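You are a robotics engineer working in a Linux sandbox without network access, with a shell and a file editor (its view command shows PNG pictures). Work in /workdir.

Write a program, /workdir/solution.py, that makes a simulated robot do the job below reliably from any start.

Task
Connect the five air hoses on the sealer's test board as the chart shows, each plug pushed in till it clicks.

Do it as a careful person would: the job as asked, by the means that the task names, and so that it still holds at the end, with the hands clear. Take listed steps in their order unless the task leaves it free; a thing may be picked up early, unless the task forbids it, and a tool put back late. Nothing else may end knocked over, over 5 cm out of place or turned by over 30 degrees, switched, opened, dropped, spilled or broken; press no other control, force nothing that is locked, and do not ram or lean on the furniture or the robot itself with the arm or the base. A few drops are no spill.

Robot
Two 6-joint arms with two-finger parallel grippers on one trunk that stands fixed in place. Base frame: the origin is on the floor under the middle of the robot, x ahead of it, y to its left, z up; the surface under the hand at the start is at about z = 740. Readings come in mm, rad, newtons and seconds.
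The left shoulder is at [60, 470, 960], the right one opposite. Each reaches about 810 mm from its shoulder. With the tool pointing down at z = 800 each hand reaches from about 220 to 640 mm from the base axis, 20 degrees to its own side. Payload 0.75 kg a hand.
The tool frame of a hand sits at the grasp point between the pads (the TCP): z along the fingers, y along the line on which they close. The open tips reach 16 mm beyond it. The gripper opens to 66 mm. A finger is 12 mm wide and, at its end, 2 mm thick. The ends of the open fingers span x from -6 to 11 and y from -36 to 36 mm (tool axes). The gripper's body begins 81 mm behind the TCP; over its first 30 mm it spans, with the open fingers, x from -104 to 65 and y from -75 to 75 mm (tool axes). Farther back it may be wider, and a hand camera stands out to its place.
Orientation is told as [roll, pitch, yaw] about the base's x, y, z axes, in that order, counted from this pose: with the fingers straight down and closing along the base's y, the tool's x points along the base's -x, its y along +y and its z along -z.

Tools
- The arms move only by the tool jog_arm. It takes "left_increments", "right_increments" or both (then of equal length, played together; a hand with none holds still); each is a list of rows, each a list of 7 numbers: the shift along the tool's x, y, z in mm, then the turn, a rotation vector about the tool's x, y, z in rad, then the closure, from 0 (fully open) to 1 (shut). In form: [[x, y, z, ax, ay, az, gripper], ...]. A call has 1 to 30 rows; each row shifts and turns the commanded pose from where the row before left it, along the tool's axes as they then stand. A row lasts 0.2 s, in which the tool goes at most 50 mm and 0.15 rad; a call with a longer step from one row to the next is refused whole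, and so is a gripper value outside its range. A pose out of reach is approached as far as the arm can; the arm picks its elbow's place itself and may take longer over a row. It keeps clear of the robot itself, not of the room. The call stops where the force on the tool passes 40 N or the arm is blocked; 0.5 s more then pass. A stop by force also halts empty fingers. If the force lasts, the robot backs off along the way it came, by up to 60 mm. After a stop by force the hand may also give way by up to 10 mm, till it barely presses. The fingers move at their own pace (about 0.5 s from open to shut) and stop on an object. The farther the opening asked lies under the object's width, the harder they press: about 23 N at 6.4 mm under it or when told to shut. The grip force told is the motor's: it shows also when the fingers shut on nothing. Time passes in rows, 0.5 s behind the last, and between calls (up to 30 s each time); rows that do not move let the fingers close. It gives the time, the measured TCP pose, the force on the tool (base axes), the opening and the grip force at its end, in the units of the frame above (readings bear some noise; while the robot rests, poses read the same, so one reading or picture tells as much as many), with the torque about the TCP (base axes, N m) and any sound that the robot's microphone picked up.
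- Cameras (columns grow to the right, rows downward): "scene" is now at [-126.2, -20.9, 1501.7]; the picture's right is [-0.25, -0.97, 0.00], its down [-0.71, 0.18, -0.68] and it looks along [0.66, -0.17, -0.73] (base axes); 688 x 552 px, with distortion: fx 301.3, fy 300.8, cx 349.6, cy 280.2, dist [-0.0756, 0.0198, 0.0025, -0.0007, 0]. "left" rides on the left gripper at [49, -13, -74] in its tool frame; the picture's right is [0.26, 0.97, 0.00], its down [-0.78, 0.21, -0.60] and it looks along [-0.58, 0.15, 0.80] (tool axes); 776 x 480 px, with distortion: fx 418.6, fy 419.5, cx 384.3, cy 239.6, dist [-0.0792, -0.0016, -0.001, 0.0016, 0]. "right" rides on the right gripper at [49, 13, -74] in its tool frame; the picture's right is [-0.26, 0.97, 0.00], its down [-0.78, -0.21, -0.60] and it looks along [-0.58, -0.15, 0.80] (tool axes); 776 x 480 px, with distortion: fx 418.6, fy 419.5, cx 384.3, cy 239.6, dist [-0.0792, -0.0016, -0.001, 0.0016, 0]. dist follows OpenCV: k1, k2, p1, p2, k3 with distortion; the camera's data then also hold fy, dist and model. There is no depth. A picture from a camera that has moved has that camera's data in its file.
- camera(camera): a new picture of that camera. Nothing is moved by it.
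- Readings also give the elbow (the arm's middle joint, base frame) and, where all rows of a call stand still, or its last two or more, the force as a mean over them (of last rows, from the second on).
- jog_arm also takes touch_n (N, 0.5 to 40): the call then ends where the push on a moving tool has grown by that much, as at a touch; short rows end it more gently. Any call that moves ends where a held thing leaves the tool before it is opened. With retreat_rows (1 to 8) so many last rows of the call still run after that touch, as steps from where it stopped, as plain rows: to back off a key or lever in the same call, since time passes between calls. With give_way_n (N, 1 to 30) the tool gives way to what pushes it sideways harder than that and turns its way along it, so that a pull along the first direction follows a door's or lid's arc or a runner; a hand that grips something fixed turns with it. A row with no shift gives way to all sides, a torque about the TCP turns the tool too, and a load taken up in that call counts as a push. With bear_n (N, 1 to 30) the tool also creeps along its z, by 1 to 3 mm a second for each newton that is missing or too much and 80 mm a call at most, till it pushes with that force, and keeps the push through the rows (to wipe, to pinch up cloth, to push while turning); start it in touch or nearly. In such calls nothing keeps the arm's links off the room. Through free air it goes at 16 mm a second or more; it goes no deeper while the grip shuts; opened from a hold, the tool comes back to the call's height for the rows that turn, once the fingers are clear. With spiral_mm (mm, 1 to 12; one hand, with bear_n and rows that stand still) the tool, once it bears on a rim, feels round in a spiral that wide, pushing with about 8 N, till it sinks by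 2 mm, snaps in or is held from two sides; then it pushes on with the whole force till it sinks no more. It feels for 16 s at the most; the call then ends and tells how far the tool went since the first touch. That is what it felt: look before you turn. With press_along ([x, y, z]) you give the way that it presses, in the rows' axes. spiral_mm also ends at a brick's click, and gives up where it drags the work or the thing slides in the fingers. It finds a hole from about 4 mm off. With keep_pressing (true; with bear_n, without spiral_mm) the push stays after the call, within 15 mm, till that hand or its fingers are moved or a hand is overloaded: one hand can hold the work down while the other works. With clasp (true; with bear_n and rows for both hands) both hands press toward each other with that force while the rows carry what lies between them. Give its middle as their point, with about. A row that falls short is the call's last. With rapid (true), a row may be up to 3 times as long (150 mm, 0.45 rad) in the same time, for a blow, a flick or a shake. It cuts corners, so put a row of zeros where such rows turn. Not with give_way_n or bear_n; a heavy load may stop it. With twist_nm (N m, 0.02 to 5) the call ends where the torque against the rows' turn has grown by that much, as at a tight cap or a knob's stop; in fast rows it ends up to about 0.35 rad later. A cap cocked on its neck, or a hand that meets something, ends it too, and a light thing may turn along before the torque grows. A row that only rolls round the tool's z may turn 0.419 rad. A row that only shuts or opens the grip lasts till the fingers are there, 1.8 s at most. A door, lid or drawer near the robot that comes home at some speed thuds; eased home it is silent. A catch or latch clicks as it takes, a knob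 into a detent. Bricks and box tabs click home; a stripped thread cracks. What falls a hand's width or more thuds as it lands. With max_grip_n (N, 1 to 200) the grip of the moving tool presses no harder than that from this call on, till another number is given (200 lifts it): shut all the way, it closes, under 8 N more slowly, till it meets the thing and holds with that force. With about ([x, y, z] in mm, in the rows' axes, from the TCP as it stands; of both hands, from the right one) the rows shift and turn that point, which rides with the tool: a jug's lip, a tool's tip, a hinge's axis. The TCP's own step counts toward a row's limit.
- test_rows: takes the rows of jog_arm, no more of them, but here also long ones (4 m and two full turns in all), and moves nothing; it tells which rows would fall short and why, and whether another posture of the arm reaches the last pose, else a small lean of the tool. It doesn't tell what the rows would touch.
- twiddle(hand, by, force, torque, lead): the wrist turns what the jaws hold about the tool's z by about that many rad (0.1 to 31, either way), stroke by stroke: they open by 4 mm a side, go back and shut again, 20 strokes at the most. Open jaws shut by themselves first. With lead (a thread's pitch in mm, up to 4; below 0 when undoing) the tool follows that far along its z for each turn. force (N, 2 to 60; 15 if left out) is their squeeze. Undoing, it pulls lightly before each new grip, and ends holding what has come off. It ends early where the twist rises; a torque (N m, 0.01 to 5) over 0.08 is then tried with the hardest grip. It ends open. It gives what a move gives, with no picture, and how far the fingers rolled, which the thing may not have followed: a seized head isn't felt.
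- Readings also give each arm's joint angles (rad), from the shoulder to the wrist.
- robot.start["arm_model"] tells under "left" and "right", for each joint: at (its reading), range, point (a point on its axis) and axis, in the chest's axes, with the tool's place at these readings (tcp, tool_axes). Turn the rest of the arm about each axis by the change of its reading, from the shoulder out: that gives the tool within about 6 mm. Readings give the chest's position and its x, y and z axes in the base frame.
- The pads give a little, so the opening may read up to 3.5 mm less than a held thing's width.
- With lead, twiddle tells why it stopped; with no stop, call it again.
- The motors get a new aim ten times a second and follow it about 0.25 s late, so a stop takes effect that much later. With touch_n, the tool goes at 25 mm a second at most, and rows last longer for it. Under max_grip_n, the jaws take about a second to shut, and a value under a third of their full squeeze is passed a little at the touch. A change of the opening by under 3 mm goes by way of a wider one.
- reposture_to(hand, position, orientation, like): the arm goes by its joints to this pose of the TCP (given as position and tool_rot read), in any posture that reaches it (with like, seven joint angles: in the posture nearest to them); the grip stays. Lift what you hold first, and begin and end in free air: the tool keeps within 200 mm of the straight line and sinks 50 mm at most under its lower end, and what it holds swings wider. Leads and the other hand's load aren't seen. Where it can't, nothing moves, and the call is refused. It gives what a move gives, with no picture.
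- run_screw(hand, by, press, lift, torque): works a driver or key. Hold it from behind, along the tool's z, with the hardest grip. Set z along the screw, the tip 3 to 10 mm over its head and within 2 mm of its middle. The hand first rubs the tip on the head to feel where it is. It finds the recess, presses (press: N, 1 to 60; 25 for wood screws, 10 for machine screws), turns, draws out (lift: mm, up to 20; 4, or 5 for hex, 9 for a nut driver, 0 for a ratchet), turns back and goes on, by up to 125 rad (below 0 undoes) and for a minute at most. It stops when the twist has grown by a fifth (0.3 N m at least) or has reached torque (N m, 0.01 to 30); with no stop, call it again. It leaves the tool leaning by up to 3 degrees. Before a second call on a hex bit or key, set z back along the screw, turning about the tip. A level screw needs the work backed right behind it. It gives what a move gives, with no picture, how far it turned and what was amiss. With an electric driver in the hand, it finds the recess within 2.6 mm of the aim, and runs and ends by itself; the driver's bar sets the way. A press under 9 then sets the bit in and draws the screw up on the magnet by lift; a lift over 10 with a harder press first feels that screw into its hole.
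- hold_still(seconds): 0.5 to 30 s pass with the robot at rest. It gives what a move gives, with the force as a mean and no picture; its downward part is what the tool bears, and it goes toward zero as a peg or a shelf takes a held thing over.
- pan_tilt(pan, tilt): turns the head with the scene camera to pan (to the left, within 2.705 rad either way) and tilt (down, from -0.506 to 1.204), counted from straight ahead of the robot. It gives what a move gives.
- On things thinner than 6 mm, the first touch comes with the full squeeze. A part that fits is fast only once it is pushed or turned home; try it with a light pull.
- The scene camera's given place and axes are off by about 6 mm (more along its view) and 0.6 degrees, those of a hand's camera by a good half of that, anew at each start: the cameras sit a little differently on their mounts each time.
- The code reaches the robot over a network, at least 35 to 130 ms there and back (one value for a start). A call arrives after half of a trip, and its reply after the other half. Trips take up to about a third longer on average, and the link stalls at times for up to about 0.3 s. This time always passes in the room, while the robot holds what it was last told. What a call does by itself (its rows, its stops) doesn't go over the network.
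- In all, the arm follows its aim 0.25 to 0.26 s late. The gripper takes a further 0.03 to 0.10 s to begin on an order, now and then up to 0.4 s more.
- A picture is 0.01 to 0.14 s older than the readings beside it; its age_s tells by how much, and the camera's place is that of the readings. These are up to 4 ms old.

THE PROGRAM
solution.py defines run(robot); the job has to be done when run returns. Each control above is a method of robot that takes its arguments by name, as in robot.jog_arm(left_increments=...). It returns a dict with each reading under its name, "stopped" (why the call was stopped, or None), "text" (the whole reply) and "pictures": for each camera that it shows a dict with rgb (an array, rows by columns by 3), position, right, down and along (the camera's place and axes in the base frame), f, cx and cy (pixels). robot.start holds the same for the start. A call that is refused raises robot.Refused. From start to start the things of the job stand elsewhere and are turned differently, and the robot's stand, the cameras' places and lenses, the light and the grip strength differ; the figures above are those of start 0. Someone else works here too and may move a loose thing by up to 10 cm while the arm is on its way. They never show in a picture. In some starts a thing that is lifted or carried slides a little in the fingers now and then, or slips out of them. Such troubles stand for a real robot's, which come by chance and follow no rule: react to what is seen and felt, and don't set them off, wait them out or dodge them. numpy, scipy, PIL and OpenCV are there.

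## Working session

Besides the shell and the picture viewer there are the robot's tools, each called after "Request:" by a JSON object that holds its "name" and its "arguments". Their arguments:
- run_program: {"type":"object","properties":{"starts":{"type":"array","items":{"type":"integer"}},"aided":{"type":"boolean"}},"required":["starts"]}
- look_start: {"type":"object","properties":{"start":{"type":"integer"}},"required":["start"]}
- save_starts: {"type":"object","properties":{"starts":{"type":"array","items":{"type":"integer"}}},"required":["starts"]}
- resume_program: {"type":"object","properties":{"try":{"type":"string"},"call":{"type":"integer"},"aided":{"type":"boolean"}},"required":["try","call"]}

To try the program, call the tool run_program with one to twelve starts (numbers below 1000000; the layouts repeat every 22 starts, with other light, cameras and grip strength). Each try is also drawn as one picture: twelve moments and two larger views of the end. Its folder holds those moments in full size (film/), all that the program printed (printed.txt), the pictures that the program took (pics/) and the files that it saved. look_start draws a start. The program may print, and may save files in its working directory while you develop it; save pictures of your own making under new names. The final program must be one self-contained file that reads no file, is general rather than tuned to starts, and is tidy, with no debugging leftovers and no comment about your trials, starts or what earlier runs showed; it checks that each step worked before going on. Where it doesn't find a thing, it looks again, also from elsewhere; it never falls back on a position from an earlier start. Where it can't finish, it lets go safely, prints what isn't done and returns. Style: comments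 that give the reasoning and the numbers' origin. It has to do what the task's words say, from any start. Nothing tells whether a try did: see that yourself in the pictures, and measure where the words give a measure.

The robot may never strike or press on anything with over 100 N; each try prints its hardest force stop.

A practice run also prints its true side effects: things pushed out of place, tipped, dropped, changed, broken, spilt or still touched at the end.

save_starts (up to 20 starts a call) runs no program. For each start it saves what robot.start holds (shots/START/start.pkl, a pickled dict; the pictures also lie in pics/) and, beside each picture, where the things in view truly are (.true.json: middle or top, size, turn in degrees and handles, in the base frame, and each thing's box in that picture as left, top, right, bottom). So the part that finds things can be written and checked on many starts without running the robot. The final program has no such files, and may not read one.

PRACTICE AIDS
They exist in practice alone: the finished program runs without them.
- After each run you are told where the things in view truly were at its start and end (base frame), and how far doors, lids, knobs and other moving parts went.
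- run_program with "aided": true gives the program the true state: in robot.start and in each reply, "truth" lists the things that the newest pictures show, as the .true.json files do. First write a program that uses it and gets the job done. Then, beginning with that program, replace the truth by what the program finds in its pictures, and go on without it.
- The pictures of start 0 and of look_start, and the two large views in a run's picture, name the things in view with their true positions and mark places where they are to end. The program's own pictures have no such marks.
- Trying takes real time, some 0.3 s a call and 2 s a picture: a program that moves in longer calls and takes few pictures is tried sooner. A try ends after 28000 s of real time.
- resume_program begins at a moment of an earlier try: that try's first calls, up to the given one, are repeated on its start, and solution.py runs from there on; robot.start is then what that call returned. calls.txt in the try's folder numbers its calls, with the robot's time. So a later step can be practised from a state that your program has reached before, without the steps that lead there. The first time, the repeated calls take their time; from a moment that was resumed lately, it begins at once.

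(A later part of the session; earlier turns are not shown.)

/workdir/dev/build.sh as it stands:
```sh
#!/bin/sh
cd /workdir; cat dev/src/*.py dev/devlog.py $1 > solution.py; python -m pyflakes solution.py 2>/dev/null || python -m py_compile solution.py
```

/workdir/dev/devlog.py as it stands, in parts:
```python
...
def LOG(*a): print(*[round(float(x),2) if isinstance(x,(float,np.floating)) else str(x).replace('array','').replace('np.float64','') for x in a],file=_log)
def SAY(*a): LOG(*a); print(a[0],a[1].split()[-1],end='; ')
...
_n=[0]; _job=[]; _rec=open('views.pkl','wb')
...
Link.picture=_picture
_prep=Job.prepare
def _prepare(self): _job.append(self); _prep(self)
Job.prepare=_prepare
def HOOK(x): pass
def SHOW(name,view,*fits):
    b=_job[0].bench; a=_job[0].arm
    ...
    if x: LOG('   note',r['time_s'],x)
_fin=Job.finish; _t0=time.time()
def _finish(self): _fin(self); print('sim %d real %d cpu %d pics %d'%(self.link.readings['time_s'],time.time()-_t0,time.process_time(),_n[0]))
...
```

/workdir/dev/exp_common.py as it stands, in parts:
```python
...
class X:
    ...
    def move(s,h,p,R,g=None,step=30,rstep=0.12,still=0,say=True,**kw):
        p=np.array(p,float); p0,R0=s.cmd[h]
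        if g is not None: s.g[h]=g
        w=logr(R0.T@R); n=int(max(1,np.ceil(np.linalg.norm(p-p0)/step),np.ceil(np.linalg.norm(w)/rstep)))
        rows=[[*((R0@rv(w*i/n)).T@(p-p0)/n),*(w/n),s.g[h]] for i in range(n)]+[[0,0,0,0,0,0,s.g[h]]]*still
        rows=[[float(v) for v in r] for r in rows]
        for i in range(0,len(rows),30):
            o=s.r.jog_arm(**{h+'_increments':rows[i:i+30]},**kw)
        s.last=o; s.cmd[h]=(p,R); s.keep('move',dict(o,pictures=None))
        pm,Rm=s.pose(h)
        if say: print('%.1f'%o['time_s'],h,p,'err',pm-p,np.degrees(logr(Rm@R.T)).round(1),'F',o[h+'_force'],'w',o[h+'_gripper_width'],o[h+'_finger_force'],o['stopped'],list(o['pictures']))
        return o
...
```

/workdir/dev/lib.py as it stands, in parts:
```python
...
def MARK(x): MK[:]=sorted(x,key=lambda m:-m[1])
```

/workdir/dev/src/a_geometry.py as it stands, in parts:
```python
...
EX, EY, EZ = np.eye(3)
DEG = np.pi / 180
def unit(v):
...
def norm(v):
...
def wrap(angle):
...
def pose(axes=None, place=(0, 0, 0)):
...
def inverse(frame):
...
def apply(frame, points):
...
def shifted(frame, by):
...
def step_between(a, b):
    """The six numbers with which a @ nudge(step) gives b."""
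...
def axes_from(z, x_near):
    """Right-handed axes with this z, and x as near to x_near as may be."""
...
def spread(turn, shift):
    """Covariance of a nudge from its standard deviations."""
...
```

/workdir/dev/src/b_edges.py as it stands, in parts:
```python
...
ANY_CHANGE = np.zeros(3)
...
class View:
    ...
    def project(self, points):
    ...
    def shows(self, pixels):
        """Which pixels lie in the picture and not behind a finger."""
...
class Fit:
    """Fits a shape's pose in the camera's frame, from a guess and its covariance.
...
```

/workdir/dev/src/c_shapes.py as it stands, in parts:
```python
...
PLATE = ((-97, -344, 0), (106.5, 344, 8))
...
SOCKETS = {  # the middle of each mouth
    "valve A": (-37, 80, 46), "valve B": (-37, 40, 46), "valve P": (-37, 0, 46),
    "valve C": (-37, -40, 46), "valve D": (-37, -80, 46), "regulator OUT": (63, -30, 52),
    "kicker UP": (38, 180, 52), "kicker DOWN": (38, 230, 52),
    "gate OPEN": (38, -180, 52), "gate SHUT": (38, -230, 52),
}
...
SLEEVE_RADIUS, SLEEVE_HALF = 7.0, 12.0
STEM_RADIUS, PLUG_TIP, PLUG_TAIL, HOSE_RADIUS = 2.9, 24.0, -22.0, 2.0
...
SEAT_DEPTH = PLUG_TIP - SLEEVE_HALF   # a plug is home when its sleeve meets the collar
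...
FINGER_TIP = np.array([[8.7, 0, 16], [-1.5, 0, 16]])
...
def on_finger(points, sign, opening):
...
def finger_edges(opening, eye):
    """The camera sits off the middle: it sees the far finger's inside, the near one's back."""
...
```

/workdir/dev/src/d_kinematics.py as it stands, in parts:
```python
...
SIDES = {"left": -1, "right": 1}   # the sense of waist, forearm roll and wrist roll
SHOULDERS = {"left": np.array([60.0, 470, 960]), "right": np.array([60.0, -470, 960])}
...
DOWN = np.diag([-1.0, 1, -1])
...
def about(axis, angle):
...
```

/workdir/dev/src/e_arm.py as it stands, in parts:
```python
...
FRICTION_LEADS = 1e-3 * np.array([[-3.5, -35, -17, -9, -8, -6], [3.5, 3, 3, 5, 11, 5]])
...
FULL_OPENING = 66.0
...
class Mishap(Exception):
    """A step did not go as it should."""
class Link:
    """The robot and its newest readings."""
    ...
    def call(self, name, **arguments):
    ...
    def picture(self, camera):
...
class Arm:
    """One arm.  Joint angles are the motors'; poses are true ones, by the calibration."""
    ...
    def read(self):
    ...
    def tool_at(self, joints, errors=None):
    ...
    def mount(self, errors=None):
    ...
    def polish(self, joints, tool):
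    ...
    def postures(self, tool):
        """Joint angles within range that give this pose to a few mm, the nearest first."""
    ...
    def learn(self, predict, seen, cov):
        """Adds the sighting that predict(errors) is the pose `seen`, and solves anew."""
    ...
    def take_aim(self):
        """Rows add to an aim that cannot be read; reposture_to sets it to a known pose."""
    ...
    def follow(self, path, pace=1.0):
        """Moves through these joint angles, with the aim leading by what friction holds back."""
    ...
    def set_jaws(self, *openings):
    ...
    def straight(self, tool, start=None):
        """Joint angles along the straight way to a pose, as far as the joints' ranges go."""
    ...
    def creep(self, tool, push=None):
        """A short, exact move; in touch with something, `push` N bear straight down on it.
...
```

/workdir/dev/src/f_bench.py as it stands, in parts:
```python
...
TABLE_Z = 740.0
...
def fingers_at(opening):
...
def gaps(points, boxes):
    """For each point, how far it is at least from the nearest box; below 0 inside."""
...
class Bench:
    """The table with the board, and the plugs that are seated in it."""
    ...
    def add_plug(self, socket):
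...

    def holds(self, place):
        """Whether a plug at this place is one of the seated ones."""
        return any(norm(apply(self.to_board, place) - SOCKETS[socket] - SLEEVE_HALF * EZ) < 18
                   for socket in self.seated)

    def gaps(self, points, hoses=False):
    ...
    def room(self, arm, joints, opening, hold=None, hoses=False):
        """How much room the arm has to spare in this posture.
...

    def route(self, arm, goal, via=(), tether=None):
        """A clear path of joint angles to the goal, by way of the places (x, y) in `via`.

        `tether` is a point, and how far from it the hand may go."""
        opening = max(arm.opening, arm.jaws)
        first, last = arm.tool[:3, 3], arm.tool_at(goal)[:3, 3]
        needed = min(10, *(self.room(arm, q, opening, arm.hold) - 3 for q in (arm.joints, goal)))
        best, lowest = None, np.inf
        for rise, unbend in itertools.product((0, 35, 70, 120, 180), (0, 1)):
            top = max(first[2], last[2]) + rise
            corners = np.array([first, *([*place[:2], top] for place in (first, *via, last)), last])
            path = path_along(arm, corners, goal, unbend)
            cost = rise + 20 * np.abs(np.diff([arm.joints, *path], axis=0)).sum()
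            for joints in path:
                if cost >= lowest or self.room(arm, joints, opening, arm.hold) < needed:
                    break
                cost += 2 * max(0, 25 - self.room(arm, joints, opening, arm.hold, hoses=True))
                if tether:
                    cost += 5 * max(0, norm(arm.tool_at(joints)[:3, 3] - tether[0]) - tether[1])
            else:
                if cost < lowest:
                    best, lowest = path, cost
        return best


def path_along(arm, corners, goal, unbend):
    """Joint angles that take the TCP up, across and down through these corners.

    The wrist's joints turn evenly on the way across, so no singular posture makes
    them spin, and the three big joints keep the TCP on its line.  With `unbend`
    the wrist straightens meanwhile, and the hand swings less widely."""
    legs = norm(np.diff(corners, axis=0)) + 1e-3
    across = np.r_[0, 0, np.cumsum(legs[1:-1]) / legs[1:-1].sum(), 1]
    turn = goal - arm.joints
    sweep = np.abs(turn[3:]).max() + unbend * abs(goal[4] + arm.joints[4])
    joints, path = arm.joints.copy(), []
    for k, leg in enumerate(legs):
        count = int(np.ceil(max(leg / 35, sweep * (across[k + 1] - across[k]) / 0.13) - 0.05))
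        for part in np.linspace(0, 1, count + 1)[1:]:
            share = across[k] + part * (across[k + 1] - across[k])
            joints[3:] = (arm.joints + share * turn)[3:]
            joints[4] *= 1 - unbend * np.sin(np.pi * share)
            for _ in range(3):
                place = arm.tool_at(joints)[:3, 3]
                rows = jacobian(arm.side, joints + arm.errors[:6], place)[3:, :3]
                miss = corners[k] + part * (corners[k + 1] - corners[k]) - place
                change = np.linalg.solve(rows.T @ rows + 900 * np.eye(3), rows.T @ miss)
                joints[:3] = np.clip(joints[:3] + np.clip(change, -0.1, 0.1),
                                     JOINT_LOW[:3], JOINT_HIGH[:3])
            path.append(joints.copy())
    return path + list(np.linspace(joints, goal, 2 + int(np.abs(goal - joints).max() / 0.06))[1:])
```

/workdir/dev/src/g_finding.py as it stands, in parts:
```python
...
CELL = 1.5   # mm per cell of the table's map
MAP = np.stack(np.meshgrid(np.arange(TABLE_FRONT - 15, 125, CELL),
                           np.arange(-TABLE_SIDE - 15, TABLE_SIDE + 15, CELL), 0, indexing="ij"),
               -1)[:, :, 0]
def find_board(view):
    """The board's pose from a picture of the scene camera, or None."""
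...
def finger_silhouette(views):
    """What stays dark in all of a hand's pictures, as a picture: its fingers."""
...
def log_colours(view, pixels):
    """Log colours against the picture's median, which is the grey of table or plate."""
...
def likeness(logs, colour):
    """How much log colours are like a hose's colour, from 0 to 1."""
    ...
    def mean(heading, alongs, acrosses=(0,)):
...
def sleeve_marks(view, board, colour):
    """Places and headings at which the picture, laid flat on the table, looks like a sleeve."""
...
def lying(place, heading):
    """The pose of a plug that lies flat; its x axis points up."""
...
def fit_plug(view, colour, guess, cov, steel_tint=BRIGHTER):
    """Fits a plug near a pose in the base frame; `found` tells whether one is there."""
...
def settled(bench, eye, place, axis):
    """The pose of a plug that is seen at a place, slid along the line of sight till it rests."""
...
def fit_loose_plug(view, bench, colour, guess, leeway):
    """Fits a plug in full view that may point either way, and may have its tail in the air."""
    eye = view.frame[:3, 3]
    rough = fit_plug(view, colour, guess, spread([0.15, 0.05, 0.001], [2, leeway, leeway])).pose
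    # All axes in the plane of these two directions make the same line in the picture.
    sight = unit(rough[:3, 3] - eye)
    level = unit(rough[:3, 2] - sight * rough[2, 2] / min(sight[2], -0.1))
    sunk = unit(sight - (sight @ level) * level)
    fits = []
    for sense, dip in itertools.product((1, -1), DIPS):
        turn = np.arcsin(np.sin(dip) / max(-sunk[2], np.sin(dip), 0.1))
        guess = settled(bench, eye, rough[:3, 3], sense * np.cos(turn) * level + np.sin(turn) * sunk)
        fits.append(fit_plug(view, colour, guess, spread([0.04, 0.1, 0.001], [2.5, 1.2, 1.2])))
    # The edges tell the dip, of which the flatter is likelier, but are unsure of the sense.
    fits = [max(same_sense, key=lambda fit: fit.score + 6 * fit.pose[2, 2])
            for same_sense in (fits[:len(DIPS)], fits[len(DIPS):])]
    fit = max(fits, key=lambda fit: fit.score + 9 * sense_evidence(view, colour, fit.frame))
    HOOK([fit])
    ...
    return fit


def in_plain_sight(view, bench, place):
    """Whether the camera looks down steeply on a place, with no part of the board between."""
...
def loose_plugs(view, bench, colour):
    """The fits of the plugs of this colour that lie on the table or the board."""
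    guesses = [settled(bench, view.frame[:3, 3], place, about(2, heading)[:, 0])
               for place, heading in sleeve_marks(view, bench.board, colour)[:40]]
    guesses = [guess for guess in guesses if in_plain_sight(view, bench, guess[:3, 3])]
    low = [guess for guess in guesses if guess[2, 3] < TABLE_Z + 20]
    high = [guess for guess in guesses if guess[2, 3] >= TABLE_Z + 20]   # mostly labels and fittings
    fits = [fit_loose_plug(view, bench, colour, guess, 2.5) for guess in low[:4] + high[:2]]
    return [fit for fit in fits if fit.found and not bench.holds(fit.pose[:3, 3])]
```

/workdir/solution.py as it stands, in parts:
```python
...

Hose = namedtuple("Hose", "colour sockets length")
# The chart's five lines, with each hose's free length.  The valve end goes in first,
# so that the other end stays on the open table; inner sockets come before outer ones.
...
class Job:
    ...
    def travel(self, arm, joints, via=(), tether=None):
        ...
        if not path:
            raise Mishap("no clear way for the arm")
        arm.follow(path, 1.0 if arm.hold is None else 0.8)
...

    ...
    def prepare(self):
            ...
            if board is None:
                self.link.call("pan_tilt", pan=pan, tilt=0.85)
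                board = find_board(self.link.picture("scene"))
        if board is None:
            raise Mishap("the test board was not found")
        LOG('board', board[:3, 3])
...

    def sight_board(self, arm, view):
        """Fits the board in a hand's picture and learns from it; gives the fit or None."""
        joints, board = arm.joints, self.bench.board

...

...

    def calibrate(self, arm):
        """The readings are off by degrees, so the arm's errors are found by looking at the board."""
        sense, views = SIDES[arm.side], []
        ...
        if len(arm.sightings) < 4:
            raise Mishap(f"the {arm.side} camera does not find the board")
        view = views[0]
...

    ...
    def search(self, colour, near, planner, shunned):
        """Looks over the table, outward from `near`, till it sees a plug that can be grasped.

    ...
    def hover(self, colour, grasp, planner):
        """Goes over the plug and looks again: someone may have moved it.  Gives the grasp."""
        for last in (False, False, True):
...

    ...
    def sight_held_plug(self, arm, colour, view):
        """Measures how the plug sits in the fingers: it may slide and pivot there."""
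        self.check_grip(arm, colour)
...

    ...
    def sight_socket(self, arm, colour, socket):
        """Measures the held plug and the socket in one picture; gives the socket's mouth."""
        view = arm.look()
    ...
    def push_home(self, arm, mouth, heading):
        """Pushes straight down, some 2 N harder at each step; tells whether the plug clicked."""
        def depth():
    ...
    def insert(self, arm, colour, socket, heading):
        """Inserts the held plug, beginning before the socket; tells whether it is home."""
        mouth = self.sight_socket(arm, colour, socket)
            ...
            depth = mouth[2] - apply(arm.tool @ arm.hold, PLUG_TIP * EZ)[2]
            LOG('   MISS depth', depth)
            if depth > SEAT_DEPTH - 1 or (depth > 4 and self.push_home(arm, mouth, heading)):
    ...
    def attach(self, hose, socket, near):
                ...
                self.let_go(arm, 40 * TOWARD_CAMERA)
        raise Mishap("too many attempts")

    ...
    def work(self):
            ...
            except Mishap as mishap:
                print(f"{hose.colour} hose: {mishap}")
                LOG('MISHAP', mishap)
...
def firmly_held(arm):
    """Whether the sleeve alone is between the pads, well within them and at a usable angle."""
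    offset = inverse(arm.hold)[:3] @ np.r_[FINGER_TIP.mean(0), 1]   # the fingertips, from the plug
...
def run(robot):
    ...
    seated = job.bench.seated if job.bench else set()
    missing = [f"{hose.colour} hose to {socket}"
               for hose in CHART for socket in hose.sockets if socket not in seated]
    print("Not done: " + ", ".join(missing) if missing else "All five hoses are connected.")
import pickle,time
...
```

```bash
cd /workdir/dev && cp -r src src_bak1 && python - <<'EOF'
import re
def sub(f,a,b,n=1):
    s=open(f).read(); assert s.count(a)==n,(f,a,s.count(a)); open(f,'w').write(s.replace(a,b))
f='src/f_bench.py'
sub(f,'''    def holds(self, place):
        """Whether a plug at this place is one of the seated ones."""
        return any(norm(apply(self.to_board, place) - SOCKETS[socket] - SLEEVE_HALF * EZ) < 18
                   for socket in self.seated)
''','''    def mouth(self, socket):
        return apply(self.board, SOCKETS[socket])

    def seated_along(self, eye, place):
        """Whether the line of sight to a place meets a seated plug."""
        return any(norm(np.cross(self.mouth(socket) + SLEEVE_HALF * EZ - eye, unit(place - eye))) < 14
                   for socket in self.seated)

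    def by_plate(self, place):
        return apply(self.to_board, place)[0] > PLATE[0][0] - 10
''')
s=open(f).read()
a=s.index('    def route('); b=s.index('def path_along')
s=s[:a]+'''    def route(self, arm, goal, vias=(), tether=None):
        """A clear path of joint angles to the goal, or None.

        It goes by way of one of the places in `vias`, the earlier ones preferred, or else directly."""
        opening = max(arm.opening, arm.jaws)
        first, last = arm.tool[:3, 3], arm.tool_at(goal)[:3, 3]
        needed = min(10, *(self.room(arm, q, opening, arm.hold) - 3 for q in (arm.joints, goal)))
        ways = [(first, via, last) for via in vias] + [(first, last)]
        best, lowest = None, np.inf
        for (rank, way), rise, unbend in itertools.product(enumerate(ways), (0, 35, 70, 120, 180), (0, 1)):
            top = max(first[2], last[2]) + rise
            path = path_along(arm, np.array([first, *([*place[:2], top] for place in way), last]),
                              goal, unbend)
            cost = 400 * rank + rise + 20 * np.abs(np.diff([arm.joints, *path], axis=0)).sum()
            if tether:
                cost += hose_strain(tether, np.array([arm.tool_at(joints) for joints in path]))
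            for joints in path:
                if cost >= lowest or self.room(arm, joints, opening, arm.hold) < needed:
                    break
                cost += 2 * max(0, 25 - self.room(arm, joints, opening, arm.hold, hoses=True))
            else:
                if cost < lowest:
                    best, lowest = path, cost
        return best


# A hose whose other plug is seated: where it is fixed, and how far from there the hand may go.
Tether = namedtuple("Tether", "anchor reach")


def hose_strain(tether, tools):
    """The cost of taking a hose's end through these tool poses.

    Going too far pulls the plug from the fingers.  If the anchor passes under the hand from
    one side to the other, the hose winds round the fingers and gets between plug and socket."""
    to_anchor, sideways = tether.anchor - tools[:, :3, 3], tools[:, :3, 1]
    bearing = np.unwrap(np.arctan2(np.sum(to_anchor * sideways, 1),
                                   np.sum(to_anchor * np.cross(sideways, EZ), 1)))
    return 5 * np.maximum(norm(to_anchor) - tether.reach, 0).sum() + 2000 * (abs(bearing[-1]) > np.pi)


'''+s[b:]
open(f,'w').write(s)
f='src/g_finding.py'
sub(f,'''    guesses = [settled(bench, view.frame[:3, 3], place, about(2, heading)[:, 0])
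               for place, heading in sleeve_marks(view, bench.board, colour)[:40]]
    guesses = [guess for guess in guesses if in_plain_sight(view, bench, guess[:3, 3])]
''','''    eye = view.frame[:3, 3]
    guesses = [settled(bench, eye, place, about(2, heading)[:, 0])
               for place, heading in sleeve_marks(view, bench.board, colour)[:40]
               if not bench.seated_along(eye, place)]
    guesses = [guess for guess in guesses if in_plain_sight(view, bench, guess[:3, 3])]
''')
sub(f,"    return [fit for fit in fits if fit.found and not bench.holds(fit.pose[:3, 3])]","    return [fit for fit in fits if fit.found]")
sub('devlog.py','def HOOK(x): pass','def HOOK(x): pass\ndef MARK(x): pass')
EOF
cat > src/h_planning.py <<'EOF'


# ---------------------------------------------------------------------------
# Choosing where to look from, how to grasp, and from which side to insert.
#
# A lying plug is grasped aslant, its tip toward the hand's camera.  The same
# grasp then holds it upright, with the hand sloping down toward the socket and
# the camera low enough to see both the tip and the socket's mouth.
# ---------------------------------------------------------------------------

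GRASP_OPENING = 24.0   # 5 mm of play at each side of the sleeve, yet narrow among other hoses
LOOSE_OPENING = 17.5   # the sleeve is free between the fingers, but cannot swing round
LOOK_OPENING = 40.0    # wide enough to see a plug between the fingers from the hovering hand
TOWARD_CAMERA = unit([0.5, 0, -0.87])   # backing off this way keeps a plug in the picture
HOVER = 70.0
# The angles between fingers and plug, with what each costs.  The flattest leaves the
# gripper's body 35 mm over the table.  Those over 78 degrees, and the one with the tail
# toward the camera, only serve to fetch a plug that lies awkwardly.
BEST_SLANT = 57 * DEG
SLANTS = {BEST_SLANT: 0.0, 65 * DEG: 0.3, 73 * DEG: 0.9, 90 * DEG: 0.3, 108 * DEG: 1.0, -90 * DEG: 1.0}
INSERTING_SLANTS = 32 * DEG, 78 * DEG
LEANS = np.array([0, 10, -10, 20, -20, 28, -28]) * DEG   # about the plug's axis
# Where along the plug the fingers shut, from what opening, and at what cost: beside
# a block there may only be room for narrow jaws, or at the ferrule or the stem.
PINCHES = ((0, GRASP_OPENING, 0.0), (0, LOOSE_OPENING, 1.5), (-21, 14, 3.0), (21, 11, 4.0))
FULL_BITE, FIRM_BITE = 6.5, 4.5   # how far the fingertips pass the plug's axis
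MOST_SPIN = 3.6   # rad; spinning the hand farther would wind the hose round the fingers

Grasp = namedtuple("Grasp", "plug slant lean along opening arm joints cost", defaults=(None, None, 0))
Entry = namedtuple("Entry", "cost heading joints")


def facing(heading, pitch):
    """Tool axes: the fingers tipped forward from straight down, toward a heading."""
    return about(2, heading) @ about(1, -pitch) @ DOWN


def backed(tool, distance):
    return tool @ pose(None, distance * TOWARD_CAMERA)


def awkwardness(joints):
    """A nearly straight wrist or elbow makes small moves of the tool inexact."""
    return (5 * max(0, 0.4 - abs(joints[4])) + 4 * max(0, 0.8 - joints[2])
            + 0.05 * (abs(joints[3]) + abs(joints[5])))


def turning_cost(start, goal):
    turn = goal - start
    return np.inf if abs(turn[3] + turn[5]) > MOST_SPIN else 0.15 * np.abs(turn[3:]).sum()


def nearby_posture(arm, tool, joints):
    """The posture for this pose that a short straight move from `joints` gives, or None."""
    reached = arm.straight(tool, joints)[-1]
    miss = step_between(arm.tool_at(reached), tool)
    return reached if norm(miss[3:]) < 3 and norm(miss[:3]) < 5 * DEG else None


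def viewpoint(bench, arm, target, distance, pitch, heading=None):
    """A posture, near the given pitch and heading, from which the camera sees the target."""
    sight = apply(arm.mount(), distance * unit([0, -0.33, 1]))   # just above the fingertips
    options = []
    for turn, tip in itertools.product(np.arange(-180, 180, 15) * DEG, np.arange(-50, 50, 10) * DEG):
        axes = facing(turn, tip)
        for joints in arm.postures(pose(axes, target - axes @ sight)):
            off_wish = 3 * abs(tip - pitch) + (0.3 * abs(turn) if heading is None
                                               else 2 * abs(wrap(turn - heading)))
            options.append((off_wish + 0.3 * (awkwardness(joints) + norm(joints - arm.joints)), joints))
    return next((joints for _, joints in sorted(options, key=lambda option: option[0])
                 if bench.room(arm, joints, FULL_OPENING, hoses=True) > 30), None)


def planned_hold(slant, along=0):
    """The plug's pose in the tool frame, with the fingertips' lower corner at full bite.

    Its x axis points to the side of the hand."""
    depth = (FULL_BITE - 5 * abs(np.cos(slant))) / abs(np.sin(slant))
    axes = about(1, slant) @ about(2, np.pi * (slant < 0))
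    return pose(axes, FINGER_TIP.mean(0) - depth * EZ - along * axes[:, 2])


def slant_of(hold):
    return np.arctan2(hold[0, 2], hold[2, 2])


def grasp_pose(bench, grasp):
    """The tool's pose on a lying plug, and the bite that the ground under it allows."""
    leaning = grasp.plug @ pose(about(2, grasp.lean))
    tool = leaning @ inverse(planned_hold(grasp.slant, grasp.along))
    tips = np.concatenate([on_finger(FINGER_TIP, sign, grasp.opening + 2) for sign in (1, -1)])
    ground = grasp.plug[2, 3] - max(SLEEVE_RADIUS, bench.gaps(grasp.plug[None, :3, 3])[0])
    short = max(0, ground - apply(tool, tips)[:, 2].min()) / leaning[2, 0]
    return shifted(tool, short * leaning[:3, 0]), FULL_BITE - short


def hover_posture(bench, grasp):
    """The posture from which this grasp begins, or None if the hand has no room for it."""
    arm, tool = grasp.arm, grasp_pose(bench, grasp)[0]
    joints = arm.polish(grasp.joints, tool)
    for distance in (0, 25, HOVER):
        joints = nearby_posture(arm, backed(tool, distance), joints)
        opening = LOOK_OPENING if distance == HOVER else grasp.opening
        if joints is None or bench.room(arm, joints, opening) < 0:
            return None
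    return joints


def over_mouth(mouth, heading, hold, height, before=0.0):
    """The tool's pose with the held plug upright and its tip this high over a mouth."""
    ahead = about(2, heading)[:, 0]
    plug = pose(axes_from(-EZ, -ahead), mouth - before * ahead + (height + PLUG_TIP) * EZ)
    return plug @ inverse(hold)


def entries(bench, arm, hold, mouth):
    """The headings with which a plug in this hold can be inserted, and the postures before it."""
    found = []
    for heading in np.arange(-90, 91, 10) * DEG:
        home = over_mouth(mouth, heading, hold, -SEAT_DEPTH)
        for joints in arm.postures(home):
            joints = arm.polish(joints, home)
            if bench.room(arm, joints, GRASP_OPENING) < 1:
                continue
            before = nearby_posture(arm, over_mouth(mouth, heading, hold, 24, 25), joints)
            if before is not None and bench.room(arm, before, GRASP_OPENING, hold) > 1:
                cramped = max(0, 12 - bench.room(arm, joints, GRASP_OPENING, hoses=True))
                found.append(Entry(awkwardness(joints) + abs(heading) + 0.1 * cramped, heading, before))
    return found


def best_entry(options, joints):
    """The cheapest entry that can follow a posture, or None."""
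    options = [entry._replace(cost=entry.cost + turning_cost(joints, entry.joints)) for entry in options]
    return min((entry for entry in options if entry.cost < np.inf),
               key=lambda entry: entry.cost, default=None)


class Planner:
    """Plans the way of a plug into one socket."""

    REGRIP, PASS = 2.5, 3.0   # the costs of shifting the grip, and of laying the plug down

    def __init__(self, bench, arms, socket, tether):
        self.bench, self.arms, self.tether = bench, arms, tether
        self.entries = {(arm, slant): entries(bench, arm, planned_hold(slant), bench.mouth(socket))
                        for arm in arms for slant in SLANTS if 0 < slant < INSERTING_SLANTS[1]}
        self.ease = {arm: min((entry.cost for entry in self.entries[arm, BEST_SLANT]), default=np.inf)
                     for arm in arms}
        self.inserter = min(arms, key=self.ease.get)

    def sequel(self, grasp, bite):
        """What it costs to get from a grasp into the socket."""
        entry = best_entry(self.entries.get((grasp.arm, grasp.slant), []), grasp.joints)
        if entry and bite > FIRM_BITE and grasp.along == 0:
            return entry.cost
        return self.REGRIP + min(self.ease[grasp.arm] if grasp.slant > 0 else np.inf,
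                                 self.PASS + self.ease[self.inserter])

    def grasp(self, plug):
        """The best grasp of a lying plug, or None."""
        options = []
        for slant, lean, (along, opening, cost) in itertools.product(SLANTS, LEANS, PINCHES):
            tool, bite = grasp_pose(self.bench, Grasp(plug, slant, lean, along, opening))
            cost += SLANTS[slant] + 6 * abs(lean)
            reached = [Grasp(plug, slant, lean, along, opening, arm, joints)
                       for arm in self.arms if bite > 0 for joints in arm.postures(tool)]
            options += [grasp._replace(cost=cost + awkwardness(grasp.joints) + self.sequel(grasp, bite))
                        for grasp in reached]
        return next((grasp for grasp in sorted(options, key=lambda grasp: grasp.cost)
                     if hover_posture(self.bench, grasp) is not None), None)

    def resting_places(self, arm, taker, other_end, clutter):
        """Poses for the held plug on bare table, within easy reach of `taker`; the best first.

        The plug should point away from the hose's other end, with little slack between,
        or the hose springs it round."""
        crowded, spots = cv2.blur(clutter, (int(60 / CELL), int(44 / CELL))), []
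        for cell in itertools.product(range(int(70 / CELL), int(180 / CELL), 10),
                                      range(int(130 / CELL), len(MAP[0]) - int(130 / CELL), 14)):
            place = apply(self.bench.board, MAP[cell] + SLEEVE_RADIUS * EZ)
            away = (place - other_end)[:2]
            cost = (6 * crowded[cell] + norm(place - arm.tool[:3, 3]) / 500
                    + abs(norm((place - SHOULDERS[taker.side])[:2]) - 420) / 120
                    + max(0, 190 - norm(away)) / 80
                    + max(0, 280 - place[0]) / 20)   # nearer, the robot's platform is in the way
            if not self.tether or norm(away) < self.tether.reach:
                spots += [(cost + turn ** 2, place, np.arctan2(away[1], away[0]) + turn)
                          for turn in np.arange(-60, 61, 20) * DEG]
        return [lying(place, heading) for _, place, heading in sorted(spots, key=lambda spot: spot[0])]

    def setting_down(self, arm, other_end, clutter, regrip):
        """The tool's pose to set the held plug on the table and the posture over it, or None.

        With `regrip` the hand must have room there to tip over to the best slant."""
        slant = slant_of(arm.hold)
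        slant = np.sign(slant) * np.clip(abs(slant), BEST_SLANT, max(SLANTS))
        hold = pose(planned_hold(slant)[:3, :3], arm.hold[:3, 3])
        for plug in self.resting_places(arm, arm if regrip else self.inserter, other_end, clutter):
            tool = plug @ inverse(hold)
            for joints in arm.postures(tool):
                if turning_cost(arm.joints, joints) + awkwardness(joints) > 2:
                    continue
                lowest = np.r_[fingers_at(GRASP_OPENING), apply(arm.hold, [PLUG_TIP * EZ])]
                tool = shifted(tool, max(0, 0.5 - self.bench.gaps(apply(tool, lowest)).min()) * EZ)
                joints = arm.polish(joints, tool)
                above = nearby_posture(arm, shifted(tool, 35 * EZ), joints)
                if (above is not None and self.bench.room(arm, joints, GRASP_OPENING) > 0
                        and (not regrip or self.can_regrip(arm, plug, joints))):
                    return tool, above
        return None

    def can_regrip(self, arm, plug, joints):
        """Whether the hand can tip to the best slant and a little more, lift the plug and insert it."""
        tool = plug @ inverse(planned_hold(BEST_SLANT - 4 * DEG))
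        for distance in (0, 35):
            joints = nearby_posture(arm, backed(tool, distance), joints)
            if joints is None or awkwardness(joints) > 0.6 or self.bench.room(arm, joints, GRASP_OPENING) < 0:
                return False
        return best_entry(self.entries[arm, BEST_SLANT], joints) is not None
EOF
cat > src/i_job.py <<'EOF'


# ---------------------------------------------------------------------------
# The robot at the bench: getting about, looking, and calibrating the arms.
# ---------------------------------------------------------------------------

# Views of the board that calibrate the right arm (the left one's are mirrored):
# y on the board, distance, pitch and heading.  They span the postures of the job.
CALIBRATION_VIEWS = ((-110, 300, -10, 15), (-90, 220, -20, -75), (-60, 200, 10, -30),
                     (-80, 210, 35, 0), (-120, 210, 30, 60), (-80, 200, 0, 90), (-60, 220, -30, 75))


class Station:
    def __init__(self, robot):
        self.link = Link(robot)
        self.arms = [Arm(self.link, side) for side in SIDES]
        self.arm = None     # the arm that is out over the table; the other one is parked
        self.bench = None
        self.clutter = np.full(MAP.shape[:2], 0.08, np.float32)   # 1 where something lies

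    def park(self, arm):
        home = postures(arm.side, pose(DOWN, SHOULDERS[arm.side] + [290, 0, 50]))[0]
        path = self.bench and self.bench.route(arm, home)
        arm.follow(path or list(np.linspace(arm.joints, home, 5)[1:]), 0.8)
        arm.take_aim()

    def travel(self, arm, joints, vias=(), tether=None):
        if self.arm not in (arm, None):
            self.park(self.arm)
        self.arm = arm
        path = self.bench.route(arm, joints, vias, tether)
        if not path:
            raise Mishap("no clear way for the arm")
        arm.follow(path, 1.0 if arm.hold is None else 0.8)
        # A lag far beyond friction's means that the robot has cut the aim short somewhere.
        lag = arm.aim_joints - arm.joints - FRICTION_LEADS.mean(0)
        LOG('  travel', arm.side, len(path), np.round(joints / DEG), 'lag', np.round(1e3 * lag))
        if not arm.aim_known or np.abs(lag[[0, 1, 2, 4]]).max() > 0.04:
            arm.take_aim()
            arm.follow([joints], 0.5)

    def let_go(self, arm, way):
        """Opens the fingers and draws the hand back this way (tool axes), as far as there is room."""
        arm.hold = None
        arm.set_jaws(max(arm.jaws, GRASP_OPENING))
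        path = arm.straight(arm.tool @ pose(None, way))
        least = min(0, self.bench.room(arm, arm.joints, GRASP_OPENING)) - 1
        arm.follow(list(itertools.takewhile(
            lambda joints: self.bench.room(arm, joints, GRASP_OPENING) > least, path)), 0.4)

    def look(self, arm, colour=None):
        """A picture from the empty hand; it also notes where hoses of other colours lie."""
        view = arm.look()
        places = apply(self.bench.board, MAP + HOSE_RADIUS * EZ)
        pixels = view.project(places)
        logs = log_colours(view, pixels)
        coded = np.clip(128 + 50 * logs, 0, 255).astype(np.uint8)
        odd = norm(coded - cv2.medianBlur(coded, 31).astype(float)) > 50 * 0.4
        if colour:
            odd &= likeness(logs, colour) < 0.5
        seen = view.shows(pixels) & (unit(view.frame[:3, 3] - places)[..., 2] > 0.6)
        self.clutter[seen] = odd[seen]
        return view

    def prepare(self):
        for arm in self.arms:
            self.park(arm)
        board = find_board(self.link.picture("scene"))
        for pan in (0.0, -0.3, 0.3):
            if board is None:
                self.link.call("pan_tilt", pan=pan, tilt=0.85)
                board = find_board(self.link.picture("scene"))
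        if board is None:
            raise Mishap("the test board was not found")
        LOG('board', board[:3, 3])
        self.bench = Bench(board)
        for arm in self.arms:
            self.calibrate(arm)

    def sight_board(self, arm, view):
        """Fits the board in a hand's picture and learns from it; gives the fit or None."""
        joints, board = arm.joints, self.bench.board

        def camera(errors):
            return arm.tool_at(joints, errors) @ arm.mount(errors)

        slopes = arm.slopes(camera)
        cov = 1.5 * slopes @ arm.error_cov @ slopes.T + spread(0.4 * DEG, 2)
        fit = Fit(view, board_edges, inverse(view.frame) @ board, cov, np.eye(4)).run()
        LOG('  ', SHOW('board', view, fit), 'board', fit.share, int(fit.support), fit.step[:3] / DEG, fit.step[3:])
        if fit.share < 0.35 or fit.support < 60:
            return None
        arm.learn(camera, board @ inverse(fit.frame), 4 * fit.cov + spread(0.05 * DEG, 0.3))
        view.frame = camera(arm.errors)
        return fit

    def calibrate(self, arm):
        """The readings are off by degrees, so the arm's errors are found by looking at the board."""
        sense, views = SIDES[arm.side], []
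        for y, distance, pitch, heading in 2 * CALIBRATION_VIEWS:
            target = apply(self.bench.board, [-20, sense * y, 40])
            joints = viewpoint(self.bench, arm, target, distance, pitch * DEG, sense * heading * DEG)
            if joints is not None and len(arm.sightings) < len(CALIBRATION_VIEWS):
                self.travel(arm, joints)
                views.append(self.look(arm))
                self.sight_board(arm, views[-1])
        if len(arm.sightings) < 4:
            raise Mishap(f"the {arm.side} camera does not find the board")
        view = views[0]
        view.rgb, view.open[:] = finger_silhouette(views), 1
        fit = Fit(view, lambda eye: finger_edges(FULL_OPENING, eye), inverse(arm.mount()),
                  spread(0.2 * DEG, 1.5), np.eye(4)).run()
        if fit.share > 0.4:
            arm.learn(arm.mount, inverse(fit.frame), 4 * fit.cov + spread(0.1 * DEG, 0.4))
        LOG(SHOW('fingers', view, fit), 'fingers', fit.share, fit.step[3:], arm.errors / np.r_[[DEG] * 8, [1] * 6, [DEG] * 3, 1, 1, 1])


# ---------------------------------------------------------------------------
# One plug into one socket.
# ---------------------------------------------------------------------------

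MOST_PUSH = 20.0   # N; the click takes about 10
ATTEMPTS = 6       # grasps for one socket, before the other hoses get their turn


class Connection:
    """Brings a loose plug of a hose into a socket.  `near` is where to begin looking for it."""

    def __init__(self, station, hose, socket, near):
        self.station, self.bench = station, station.bench
        self.colour, self.length, self.socket, self.near = hose.colour, hose.length, socket, near
        self.mouth = self.bench.mouth(socket)
        # The bends over both plugs take up some 50 mm of the hose.
        self.tether = next((Tether(self.bench.mouth(other) + 20 * EZ, hose.length - 50)
                            for other in hose.sockets if other in self.bench.seated), None)
        self.planner = Planner(self.bench, station.arms, socket, self.tether)
        self.other_end = None   # where the hose's other plug is, roughly
        self.shunned = []       # places at which a plug has resisted

    @property
    def arm(self):
        return self.station.arm

    def make(self):
        for _ in range(ATTEMPTS):
            grasp = self.search()
            self.near = grasp.plug[:3, 3]
            self.shunned.append(self.near)
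            try:
                grasp = self.hover(grasp)
                self.other_end = self.tether.anchor if self.tether else apply(grasp.plug, -self.length * EZ)
                self.pick(grasp, (28, 19, 9))
                if self.deliver():
                    self.station.let_go(self.arm, -50 * EZ)
                    self.bench.add_plug(self.socket)
                    SAY('IN', self.socket, SHOW('in', self.arm.look()))
                    return
            except Mishap as mishap:
                self.report(mishap)
            self.free_hand()
        raise Mishap("too many attempts")

    def report(self, mishap):
        print(f"{self.colour} hose to {self.socket}: {mishap}")

    # -- finding and grasping the plug --

    def search(self):
        """Looks over the table, outward from `near`, till it sees a plug that can be grasped."""
        unseen = apply(self.bench.board, MAP[20::25, 20::25].reshape(-1, 3) + 12 * EZ)
        unseen = unseen[self.bench.gaps(unseen) > 2]
        around = 25 * np.array([EX, -EX, EY, -EY])
        best, patience, near = None, 4, self.near
        while len(unseen) and patience:
            target = unseen[np.argmin(norm(unseen - near))]
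            unseen = unseen[norm(unseen - target) > 45]
            # The arm on the target's side looks; within 120 mm of the middle, the one that is out.
            arm = min(self.station.arms, key=lambda a: SIDES[a.side] * target[1] - 240 * (a is self.arm))
            joints = viewpoint(self.bench, arm, target, 310, -20 * DEG)
            if joints is None:
                continue
            self.station.travel(arm, joints)
            if arm.jaws != FULL_OPENING:
                arm.set_jaws(FULL_OPENING)
            view = self.station.look(arm, self.colour)
            unseen = unseen[[not (view.shows(view.project(place + around)).all()
                                  and in_plain_sight(view, self.bench, place)) for place in unseen]]
            fits = loose_plugs(view, self.bench, self.colour)
            LOG(' ', SHOW('search ' + self.colour, view, *fits), 'search', np.round(target[:2]), [(np.round(f.pose[:3, 3]), np.round(f.pose[:3, 2], 1), round(f.share, 2)) for f in fits])
            for fit in fits:
                place, grasp = fit.pose[:3, 3], self.planner.grasp(fit.pose)
                if not self.tether:
                    near = apply(fit.pose, -self.length * EZ)   # its other end, should this one not do
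                if grasp is None:
                    continue
                doubt = (3 * sum(norm(place - other) < 20 for other in self.shunned)
                         + 40 * max(0, 0.42 - fit.share))
                # A plug on the plate goes first, or the hose would drag it against a block.
                cost = grasp.cost + doubt + norm(place - self.mouth) / 150 - 6 * self.bench.by_plate(place)
                if best is None or cost < best.cost:
                    best = grasp._replace(cost=cost)
                if not doubt and (self.tether or self.bench.by_plate(place) or not self.bench.by_plate(near)):
                    patience = 1
            patience -= best is not None
        if best is None:
            raise Mishap("no plug found that can be grasped")
        return best

    def hover(self, grasp):
        """Goes over the plug and looks again: someone may have moved it.  Gives the grasp."""
        for last in (False, False, True):
            arm, joints = grasp.arm, hover_posture(self.bench, grasp)
            LOG(' pick', arm.side, self.colour, grasp.plug[:3, 3], grasp.plug[:3, 2], 'slant', grasp.slant / DEG, 'lean', grasp.lean / DEG, 'along', grasp.along, grasp.opening, 'cost', grasp.cost)
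            arm.jaws = LOOK_OPENING
            self.station.travel(arm, joints)
            view = self.station.look(arm, self.colour)
            fit = fit_loose_plug(view, self.bench, self.colour, grasp.plug, 6)
            LOG('  ', SHOW('plug ' + self.colour, view, fit), 'plug', fit.share, fit.found, fit.pose[:3, 3], fit.pose[:3, 2] / DEG)
            if not fit.found:
                raise Mishap("the plug does not lie where it was seen")
            turned = fit.pose[:3, 2] @ grasp.plug[:3, 2] < np.cos((30 if last else 14) * DEG)
            grasp = grasp._replace(plug=fit.pose)
            if not turned and hover_posture(self.bench, grasp) is not None:
                return grasp
            grasp = self.planner.grasp(fit.pose)
            if grasp is None:
                break
        raise Mishap("no grasp suits the plug")

    def pick(self, grasp, distances):
        """Nears the plug by these distances, with a last look from the first; grasps and lifts it."""
        arm = self.arm
        arm.jaws = grasp.opening
        arm.follow(arm.straight(backed(grasp_pose(self.bench, grasp)[0], distances[0])), 0.5)
        view = arm.look()
        fit = fit_plug(view, self.colour, grasp.plug, spread([0.1, 0.08, 0.001], [2, 2.5, 3]))
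        LOG('  ', SHOW('close ' + self.colour, view, fit), 'close', fit.share, fit.found, fit.pose[:3, 3], fit.pose[:3, 2] / DEG, fit.step[:2] / DEG, fit.step[3:])
        if not fit.found:
            raise Mishap("the plug is no longer under the hand")
        tool, bite = grasp_pose(self.bench, grasp._replace(plug=fit.pose))
        for distance in distances[1:]:
            arm.creep(backed(tool, distance))
        # A leaning hand stands on one finger; a light push lets it sink as the jaws shut.
        arm.creep(backed(tool, bite - FULL_BITE + 0.3), push=0)
        LOG('   down', (inverse(arm.tool) @ fit.pose)[:3, 3], planned_hold(grasp.slant, grasp.along)[:3, 3], arm.link.readings[arm.side + '_force'])
        # By stages, so that the plug is nudged to the middle first.
        arm.set_jaws(*[opening for opening in (16, 12, 0) if opening < grasp.opening - 3])
        LOG('   shut', arm.opening, arm.link.readings[arm.side + '_finger_force'], arm.link.readings[arm.side + '_force'])
        arm.hold = planned_hold(grasp.slant, grasp.along)
        self.check_grip()
        arm.follow(arm.straight(backed(tool, 35)), 0.3)
        self.sight_held_plug(arm.look())

    def check_grip(self):
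        if self.arm.opening < 3.5:   # the stem, the thinnest part of a plug, reads 4.5
            self.arm.hold = None
            raise Mishap("the plug is not in the fingers")

    def sight_held_plug(self, view):
        """Measures how the plug sits in the fingers: it may slide and pivot there."""
        arm = self.arm
        self.check_grip()
        for scale in (1, 2.5):
            cov = spread([0.025, 0.09 * scale, 0.001], [1.5 * scale, 0.7, 2.5 * scale])
            fit = fit_plug(view, self.colour, arm.tool @ arm.hold, cov, ANY_CHANGE)
            if fit.found and fit.share > 0.35:
                break
        if fit.found:
            arm.hold = inverse(arm.tool) @ fit.pose
        LOG('  ', SHOW('held ' + self.colour, view, fit), 'held', fit.share, fit.found, 'w', arm.opening, arm.hold[:3, 3], slant_of(arm.hold) / DEG)
        if not fit.found:
            raise Mishap("the plug is not seen in the fingers")

    def firmly_held(self):
        """Whether the sleeve alone is between the pads, well within them and at a usable angle."""
        hold = self.arm.hold
        tips = apply(inverse(hold), FINGER_TIP.mean(0))
        bite = 5 * abs(np.cos(slant_of(hold))) - tips[0]
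        LOG('   firm', self.arm.opening, bite, tips[2])
        return (11.5 < self.arm.opening < 14 and bite > FIRM_BITE - 2 and abs(tips[2]) < 10
                and INSERTING_SLANTS[0] < slant_of(hold) < INSERTING_SLANTS[1])

    # -- setting it down again --

    def set_down(self, regrip):
        """Sets the plug on the table, still in the fingers; tells whether there was a place for that."""
        arm = self.arm
        self.check_grip()
        found = self.planner.setting_down(arm, self.other_end, self.station.clutter, regrip)
        if found is None:
            return False
        tool, above = found
        SAY('re' if regrip else 'lay', self.socket, (tool @ arm.hold)[:3, 3], (tool @ arm.hold)[:3, 2] / DEG)
        self.station.travel(arm, above, tether=self.tether)
        arm.follow(arm.straight(shifted(tool, 10 * EZ)), 0.4)
        arm.creep(tool, push=0.3)
        self.check_grip()
        self.near = tool[:3, 3]
        return True

    def regrip(self):
        """Shifts the grip to the best slant; tells whether that could be done.

        The table bears the plug meanwhile, and the loosened fingers keep it from springing round."""
        arm = self.arm
        if self.planner.ease[arm] == np.inf or slant_of(arm.hold) < 0 or not self.set_down(regrip=True):
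            return False
        held = arm.tool @ arm.hold
        plug = lying([*held[:2, 3], TABLE_Z + SLEEVE_RADIUS], np.arctan2(held[1, 2], held[0, 2]))
        arm.hold = None
        arm.set_jaws(LOOSE_OPENING)
        self.pick(Grasp(plug, BEST_SLANT, 0, 0, LOOSE_OPENING), (2.5,))
        return True

    def free_hand(self):
        """Lays down what is still held, where the inserting arm can take it, and draws the hand back."""
        try:
            if self.arm.hold is not None:
                self.set_down(regrip=False)
        except Mishap as mishap:
            self.report(mishap)
        if self.arm.jaws < LOOK_OPENING:
            self.near = self.arm.tool[:3, 3]
            self.station.let_go(self.arm, HOVER * TOWARD_CAMERA)

    # -- inserting it --

    def deliver(self):
        """Carries the held plug to the socket and inserts it; tells whether it is home."""
        arm = self.arm
        for _ in range(4):
            entry = self.firmly_held() and best_entry(entries(self.bench, arm, arm.hold, self.mouth),
                                                      arm.joints)
            if entry:
                LOG(' carry', self.socket, entry.heading / DEG, entry.cost)
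                # Coming from the front keeps the hose off the other sockets.
                front = apply(self.bench.board, [PLATE[0][0] - 30, SOCKETS[self.socket][1], 0])
                in_line = self.mouth - norm(front - self.mouth) * about(2, entry.heading)[:, 0]
                self.station.travel(arm, entry.joints, (front, in_line), self.tether)
                if self.insert(entry.heading):
                    return True
                if self.firmly_held():
                    return False
            elif not self.regrip():
                return False
        return False

    def tip(self):
        return apply(self.arm.tool @ self.arm.hold, PLUG_TIP * EZ)

    def sight_socket(self):
        """Measures the held plug and the socket in one picture; gives the socket's mouth."""
        view = self.arm.look()
        fit = self.station.sight_board(self.arm, view)
        self.sight_held_plug(view)
        return apply(view.frame @ fit.frame, SOCKETS[self.socket]) if fit else self.mouth

    def insert(self, heading):
        """Inserts the held plug, beginning before the socket; tells whether it is home."""
        arm, mouth = self.arm, self.sight_socket()
        if not self.firmly_held():
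            return False
        arm.creep(over_mouth(mouth, heading, arm.hold, 17))
        # The camera is least sure of distance, and puts the mouth about half a mm too far off.
        for before in (0.8, 0.8, 2.8, -1.5):
            if not self.firmly_held():
                break
            arm.creep(over_mouth(mouth, heading, arm.hold, 10))
            aim = self.sight_socket() - before * about(2, heading)[:, 0]
            LOG('   try', -before, 0)
            for height in (6.5, 4, 3, 2.5):
                arm.creep(over_mouth(aim, heading, arm.hold, height))
                LOG('    over', self.tip() - aim)
                if height < 5 and norm((self.tip() - aim)[:2]) < 1:
                    break
            if self.push_home(aim, heading):
                return True
            mouth = self.sight_socket()
            depth = mouth[2] - self.tip()[2]
            LOG('   MISS depth', depth)
            if depth > SEAT_DEPTH - 1 or (depth > 4 and self.push_home(mouth, heading)):
                return True
            for _ in range(8):   # out again, straight and gently
                if self.tip()[2] < mouth[2] + 4:
                    arm.creep(shifted(arm.tool, 4 * EZ), push=-1 - max(depth, 0) / 2)
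        return False

    def push_home(self, mouth, heading):
        """Pushes straight down, some 2 N harder at each step; tells whether the plug clicked."""
        arm, push, heard = self.arm, 0.0, ""
        depth = mouth[2] - self.tip()[2]
        for _ in range(25):
            push, heard = arm.creep(over_mouth(mouth, heading, arm.hold, -depth - 2), max(push, 0) + 1)
            depth = mouth[2] - self.tip()[2]
            LOG('    push', self.tip() - mouth, push, arm.opening, heard)
            # On the collar's rim the tip seems 2 mm deep at the most, as the pads give.
            on_rim = push > 5.5 and depth < 3.2
            if on_rim or push > MOST_PUSH or depth > SEAT_DEPTH + 4 or arm.opening < 9 or "snap" in heard:
                break
        if "snap" in heard:   # a light pull shows whether it is fast
            arm.creep(shifted(arm.tool, EZ), push=-5)
            LOG('    pull', depth - mouth[2] + self.tip()[2])
        arm.creep(arm.tool, push=0)
        return "snap" in heard and mouth[2] - self.tip()[2] > depth - 2.5


# ---------------------------------------------------------------------------
# The job.
# ---------------------------------------------------------------------------

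Hose = namedtuple("Hose", "colour sockets length")
# The chart's five lines, with each hose's free length.  The valve end goes in first,
# so that the other end stays on the open table; inner sockets come before outer ones.
CHART = (Hose("black", ("valve P", "regulator OUT"), 252),
         Hose("blue", ("valve A", "kicker UP"), 312),
         Hose("green", ("valve D", "gate OPEN"), 312),
         Hose("red", ("valve B", "kicker DOWN"), 312),
         Hose("yellow", ("valve C", "gate SHUT"), 312))


def connect(station, hose):
    near = apply(station.bench.board, [-200, 0, 0])
    for socket in hose.sockets:
        if socket not in station.bench.seated:
            LOG('==', hose.colour, socket, station.link.readings['time_s'])
            connection = Connection(station, hose, socket, near)
            connection.make()
            trailing = connection.other_end - connection.mouth
            near = connection.mouth + unit(trailing) * min(norm(trailing), hose.length - 40)


def run(robot):
    station = Station(robot)
    try:
        station.prepare()
        for hose in 2 * CHART:   # a hose that gave trouble gets a second turn
            try:
                connect(station, hose)
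            except Mishap as mishap:
                print(f"{hose.colour} hose: {mishap}")
                LOG('MISHAP', mishap)
    except Mishap as mishap:
        print(mishap)
    if station.arm is not None:
        station.park(station.arm)
    SHOW('end', station.link.picture('scene'))
    seated = station.bench.seated if station.bench else set()
    missing = [f"{hose.colour} hose to {socket}"
               for hose in CHART for socket in hose.sockets if socket not in seated]
    print("Not done: " + ", ".join(missing) if missing else "All five hoses are connected.")
EOF
python - <<'EOF'
s=open('/workdir/dev/devlog.py').read()
s=s.replace('Job.prepare','Station.prepare')
a=s.index('_fin=Job.finish')
s=s[:a]+'''_run=run; _t0=time.time()
def _report(self,m): SAY('M',self.socket); LOG('MISHAP',m)
Connection.report=_report
def run(robot): _run(robot); print('sim %d real %d cpu %d pics %d'%(_job[0].link.readings['time_s'],time.time()-_t0,time.process_time(),_n[0]))
'''
open('/workdir/dev/devlog.py','w').write(s)
EOF
./build.sh; ls; grep -n "no clear way" -B3 ../runs/013_start15/log.txt | cut -c1-200
```

```text
ba0.pkl
bias.py
boards.pkl
build.sh
devlog.py
exp1.py
exp2.py
exp3.py
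exp4.py
exp5.py
exp6.py
exp7.py
exp8.py
exp_common.py
kin.py
lib.py
mont.py
ortho.py
sec.sh
src
src_bak1
t1.py
t10.py
t11.py
t12.py
t13.py
t14.py
t15.py
t16.py
t17.py
t18.py
t19.py
t2.py
t20.py
t21.py
t22.py
t23.py
t24.py
t25.py
t26.py
t27.py
t28.py
t3.py
t4.py
t5.py
t6.py
t7.py
t8.py
t9.py
353-  d089 search [274.  73.] [(([221., 357., 747.]), ([0. , 1. , 0.1]), (0.69))]
354- pick left yellow [220.8 357.4 747. ] [0.  1.  0.1] slant 90.0 lean 20.0 bite 2.46 cost 11.29
355-M valve C
356:MISHAP no clear way for the arm
```

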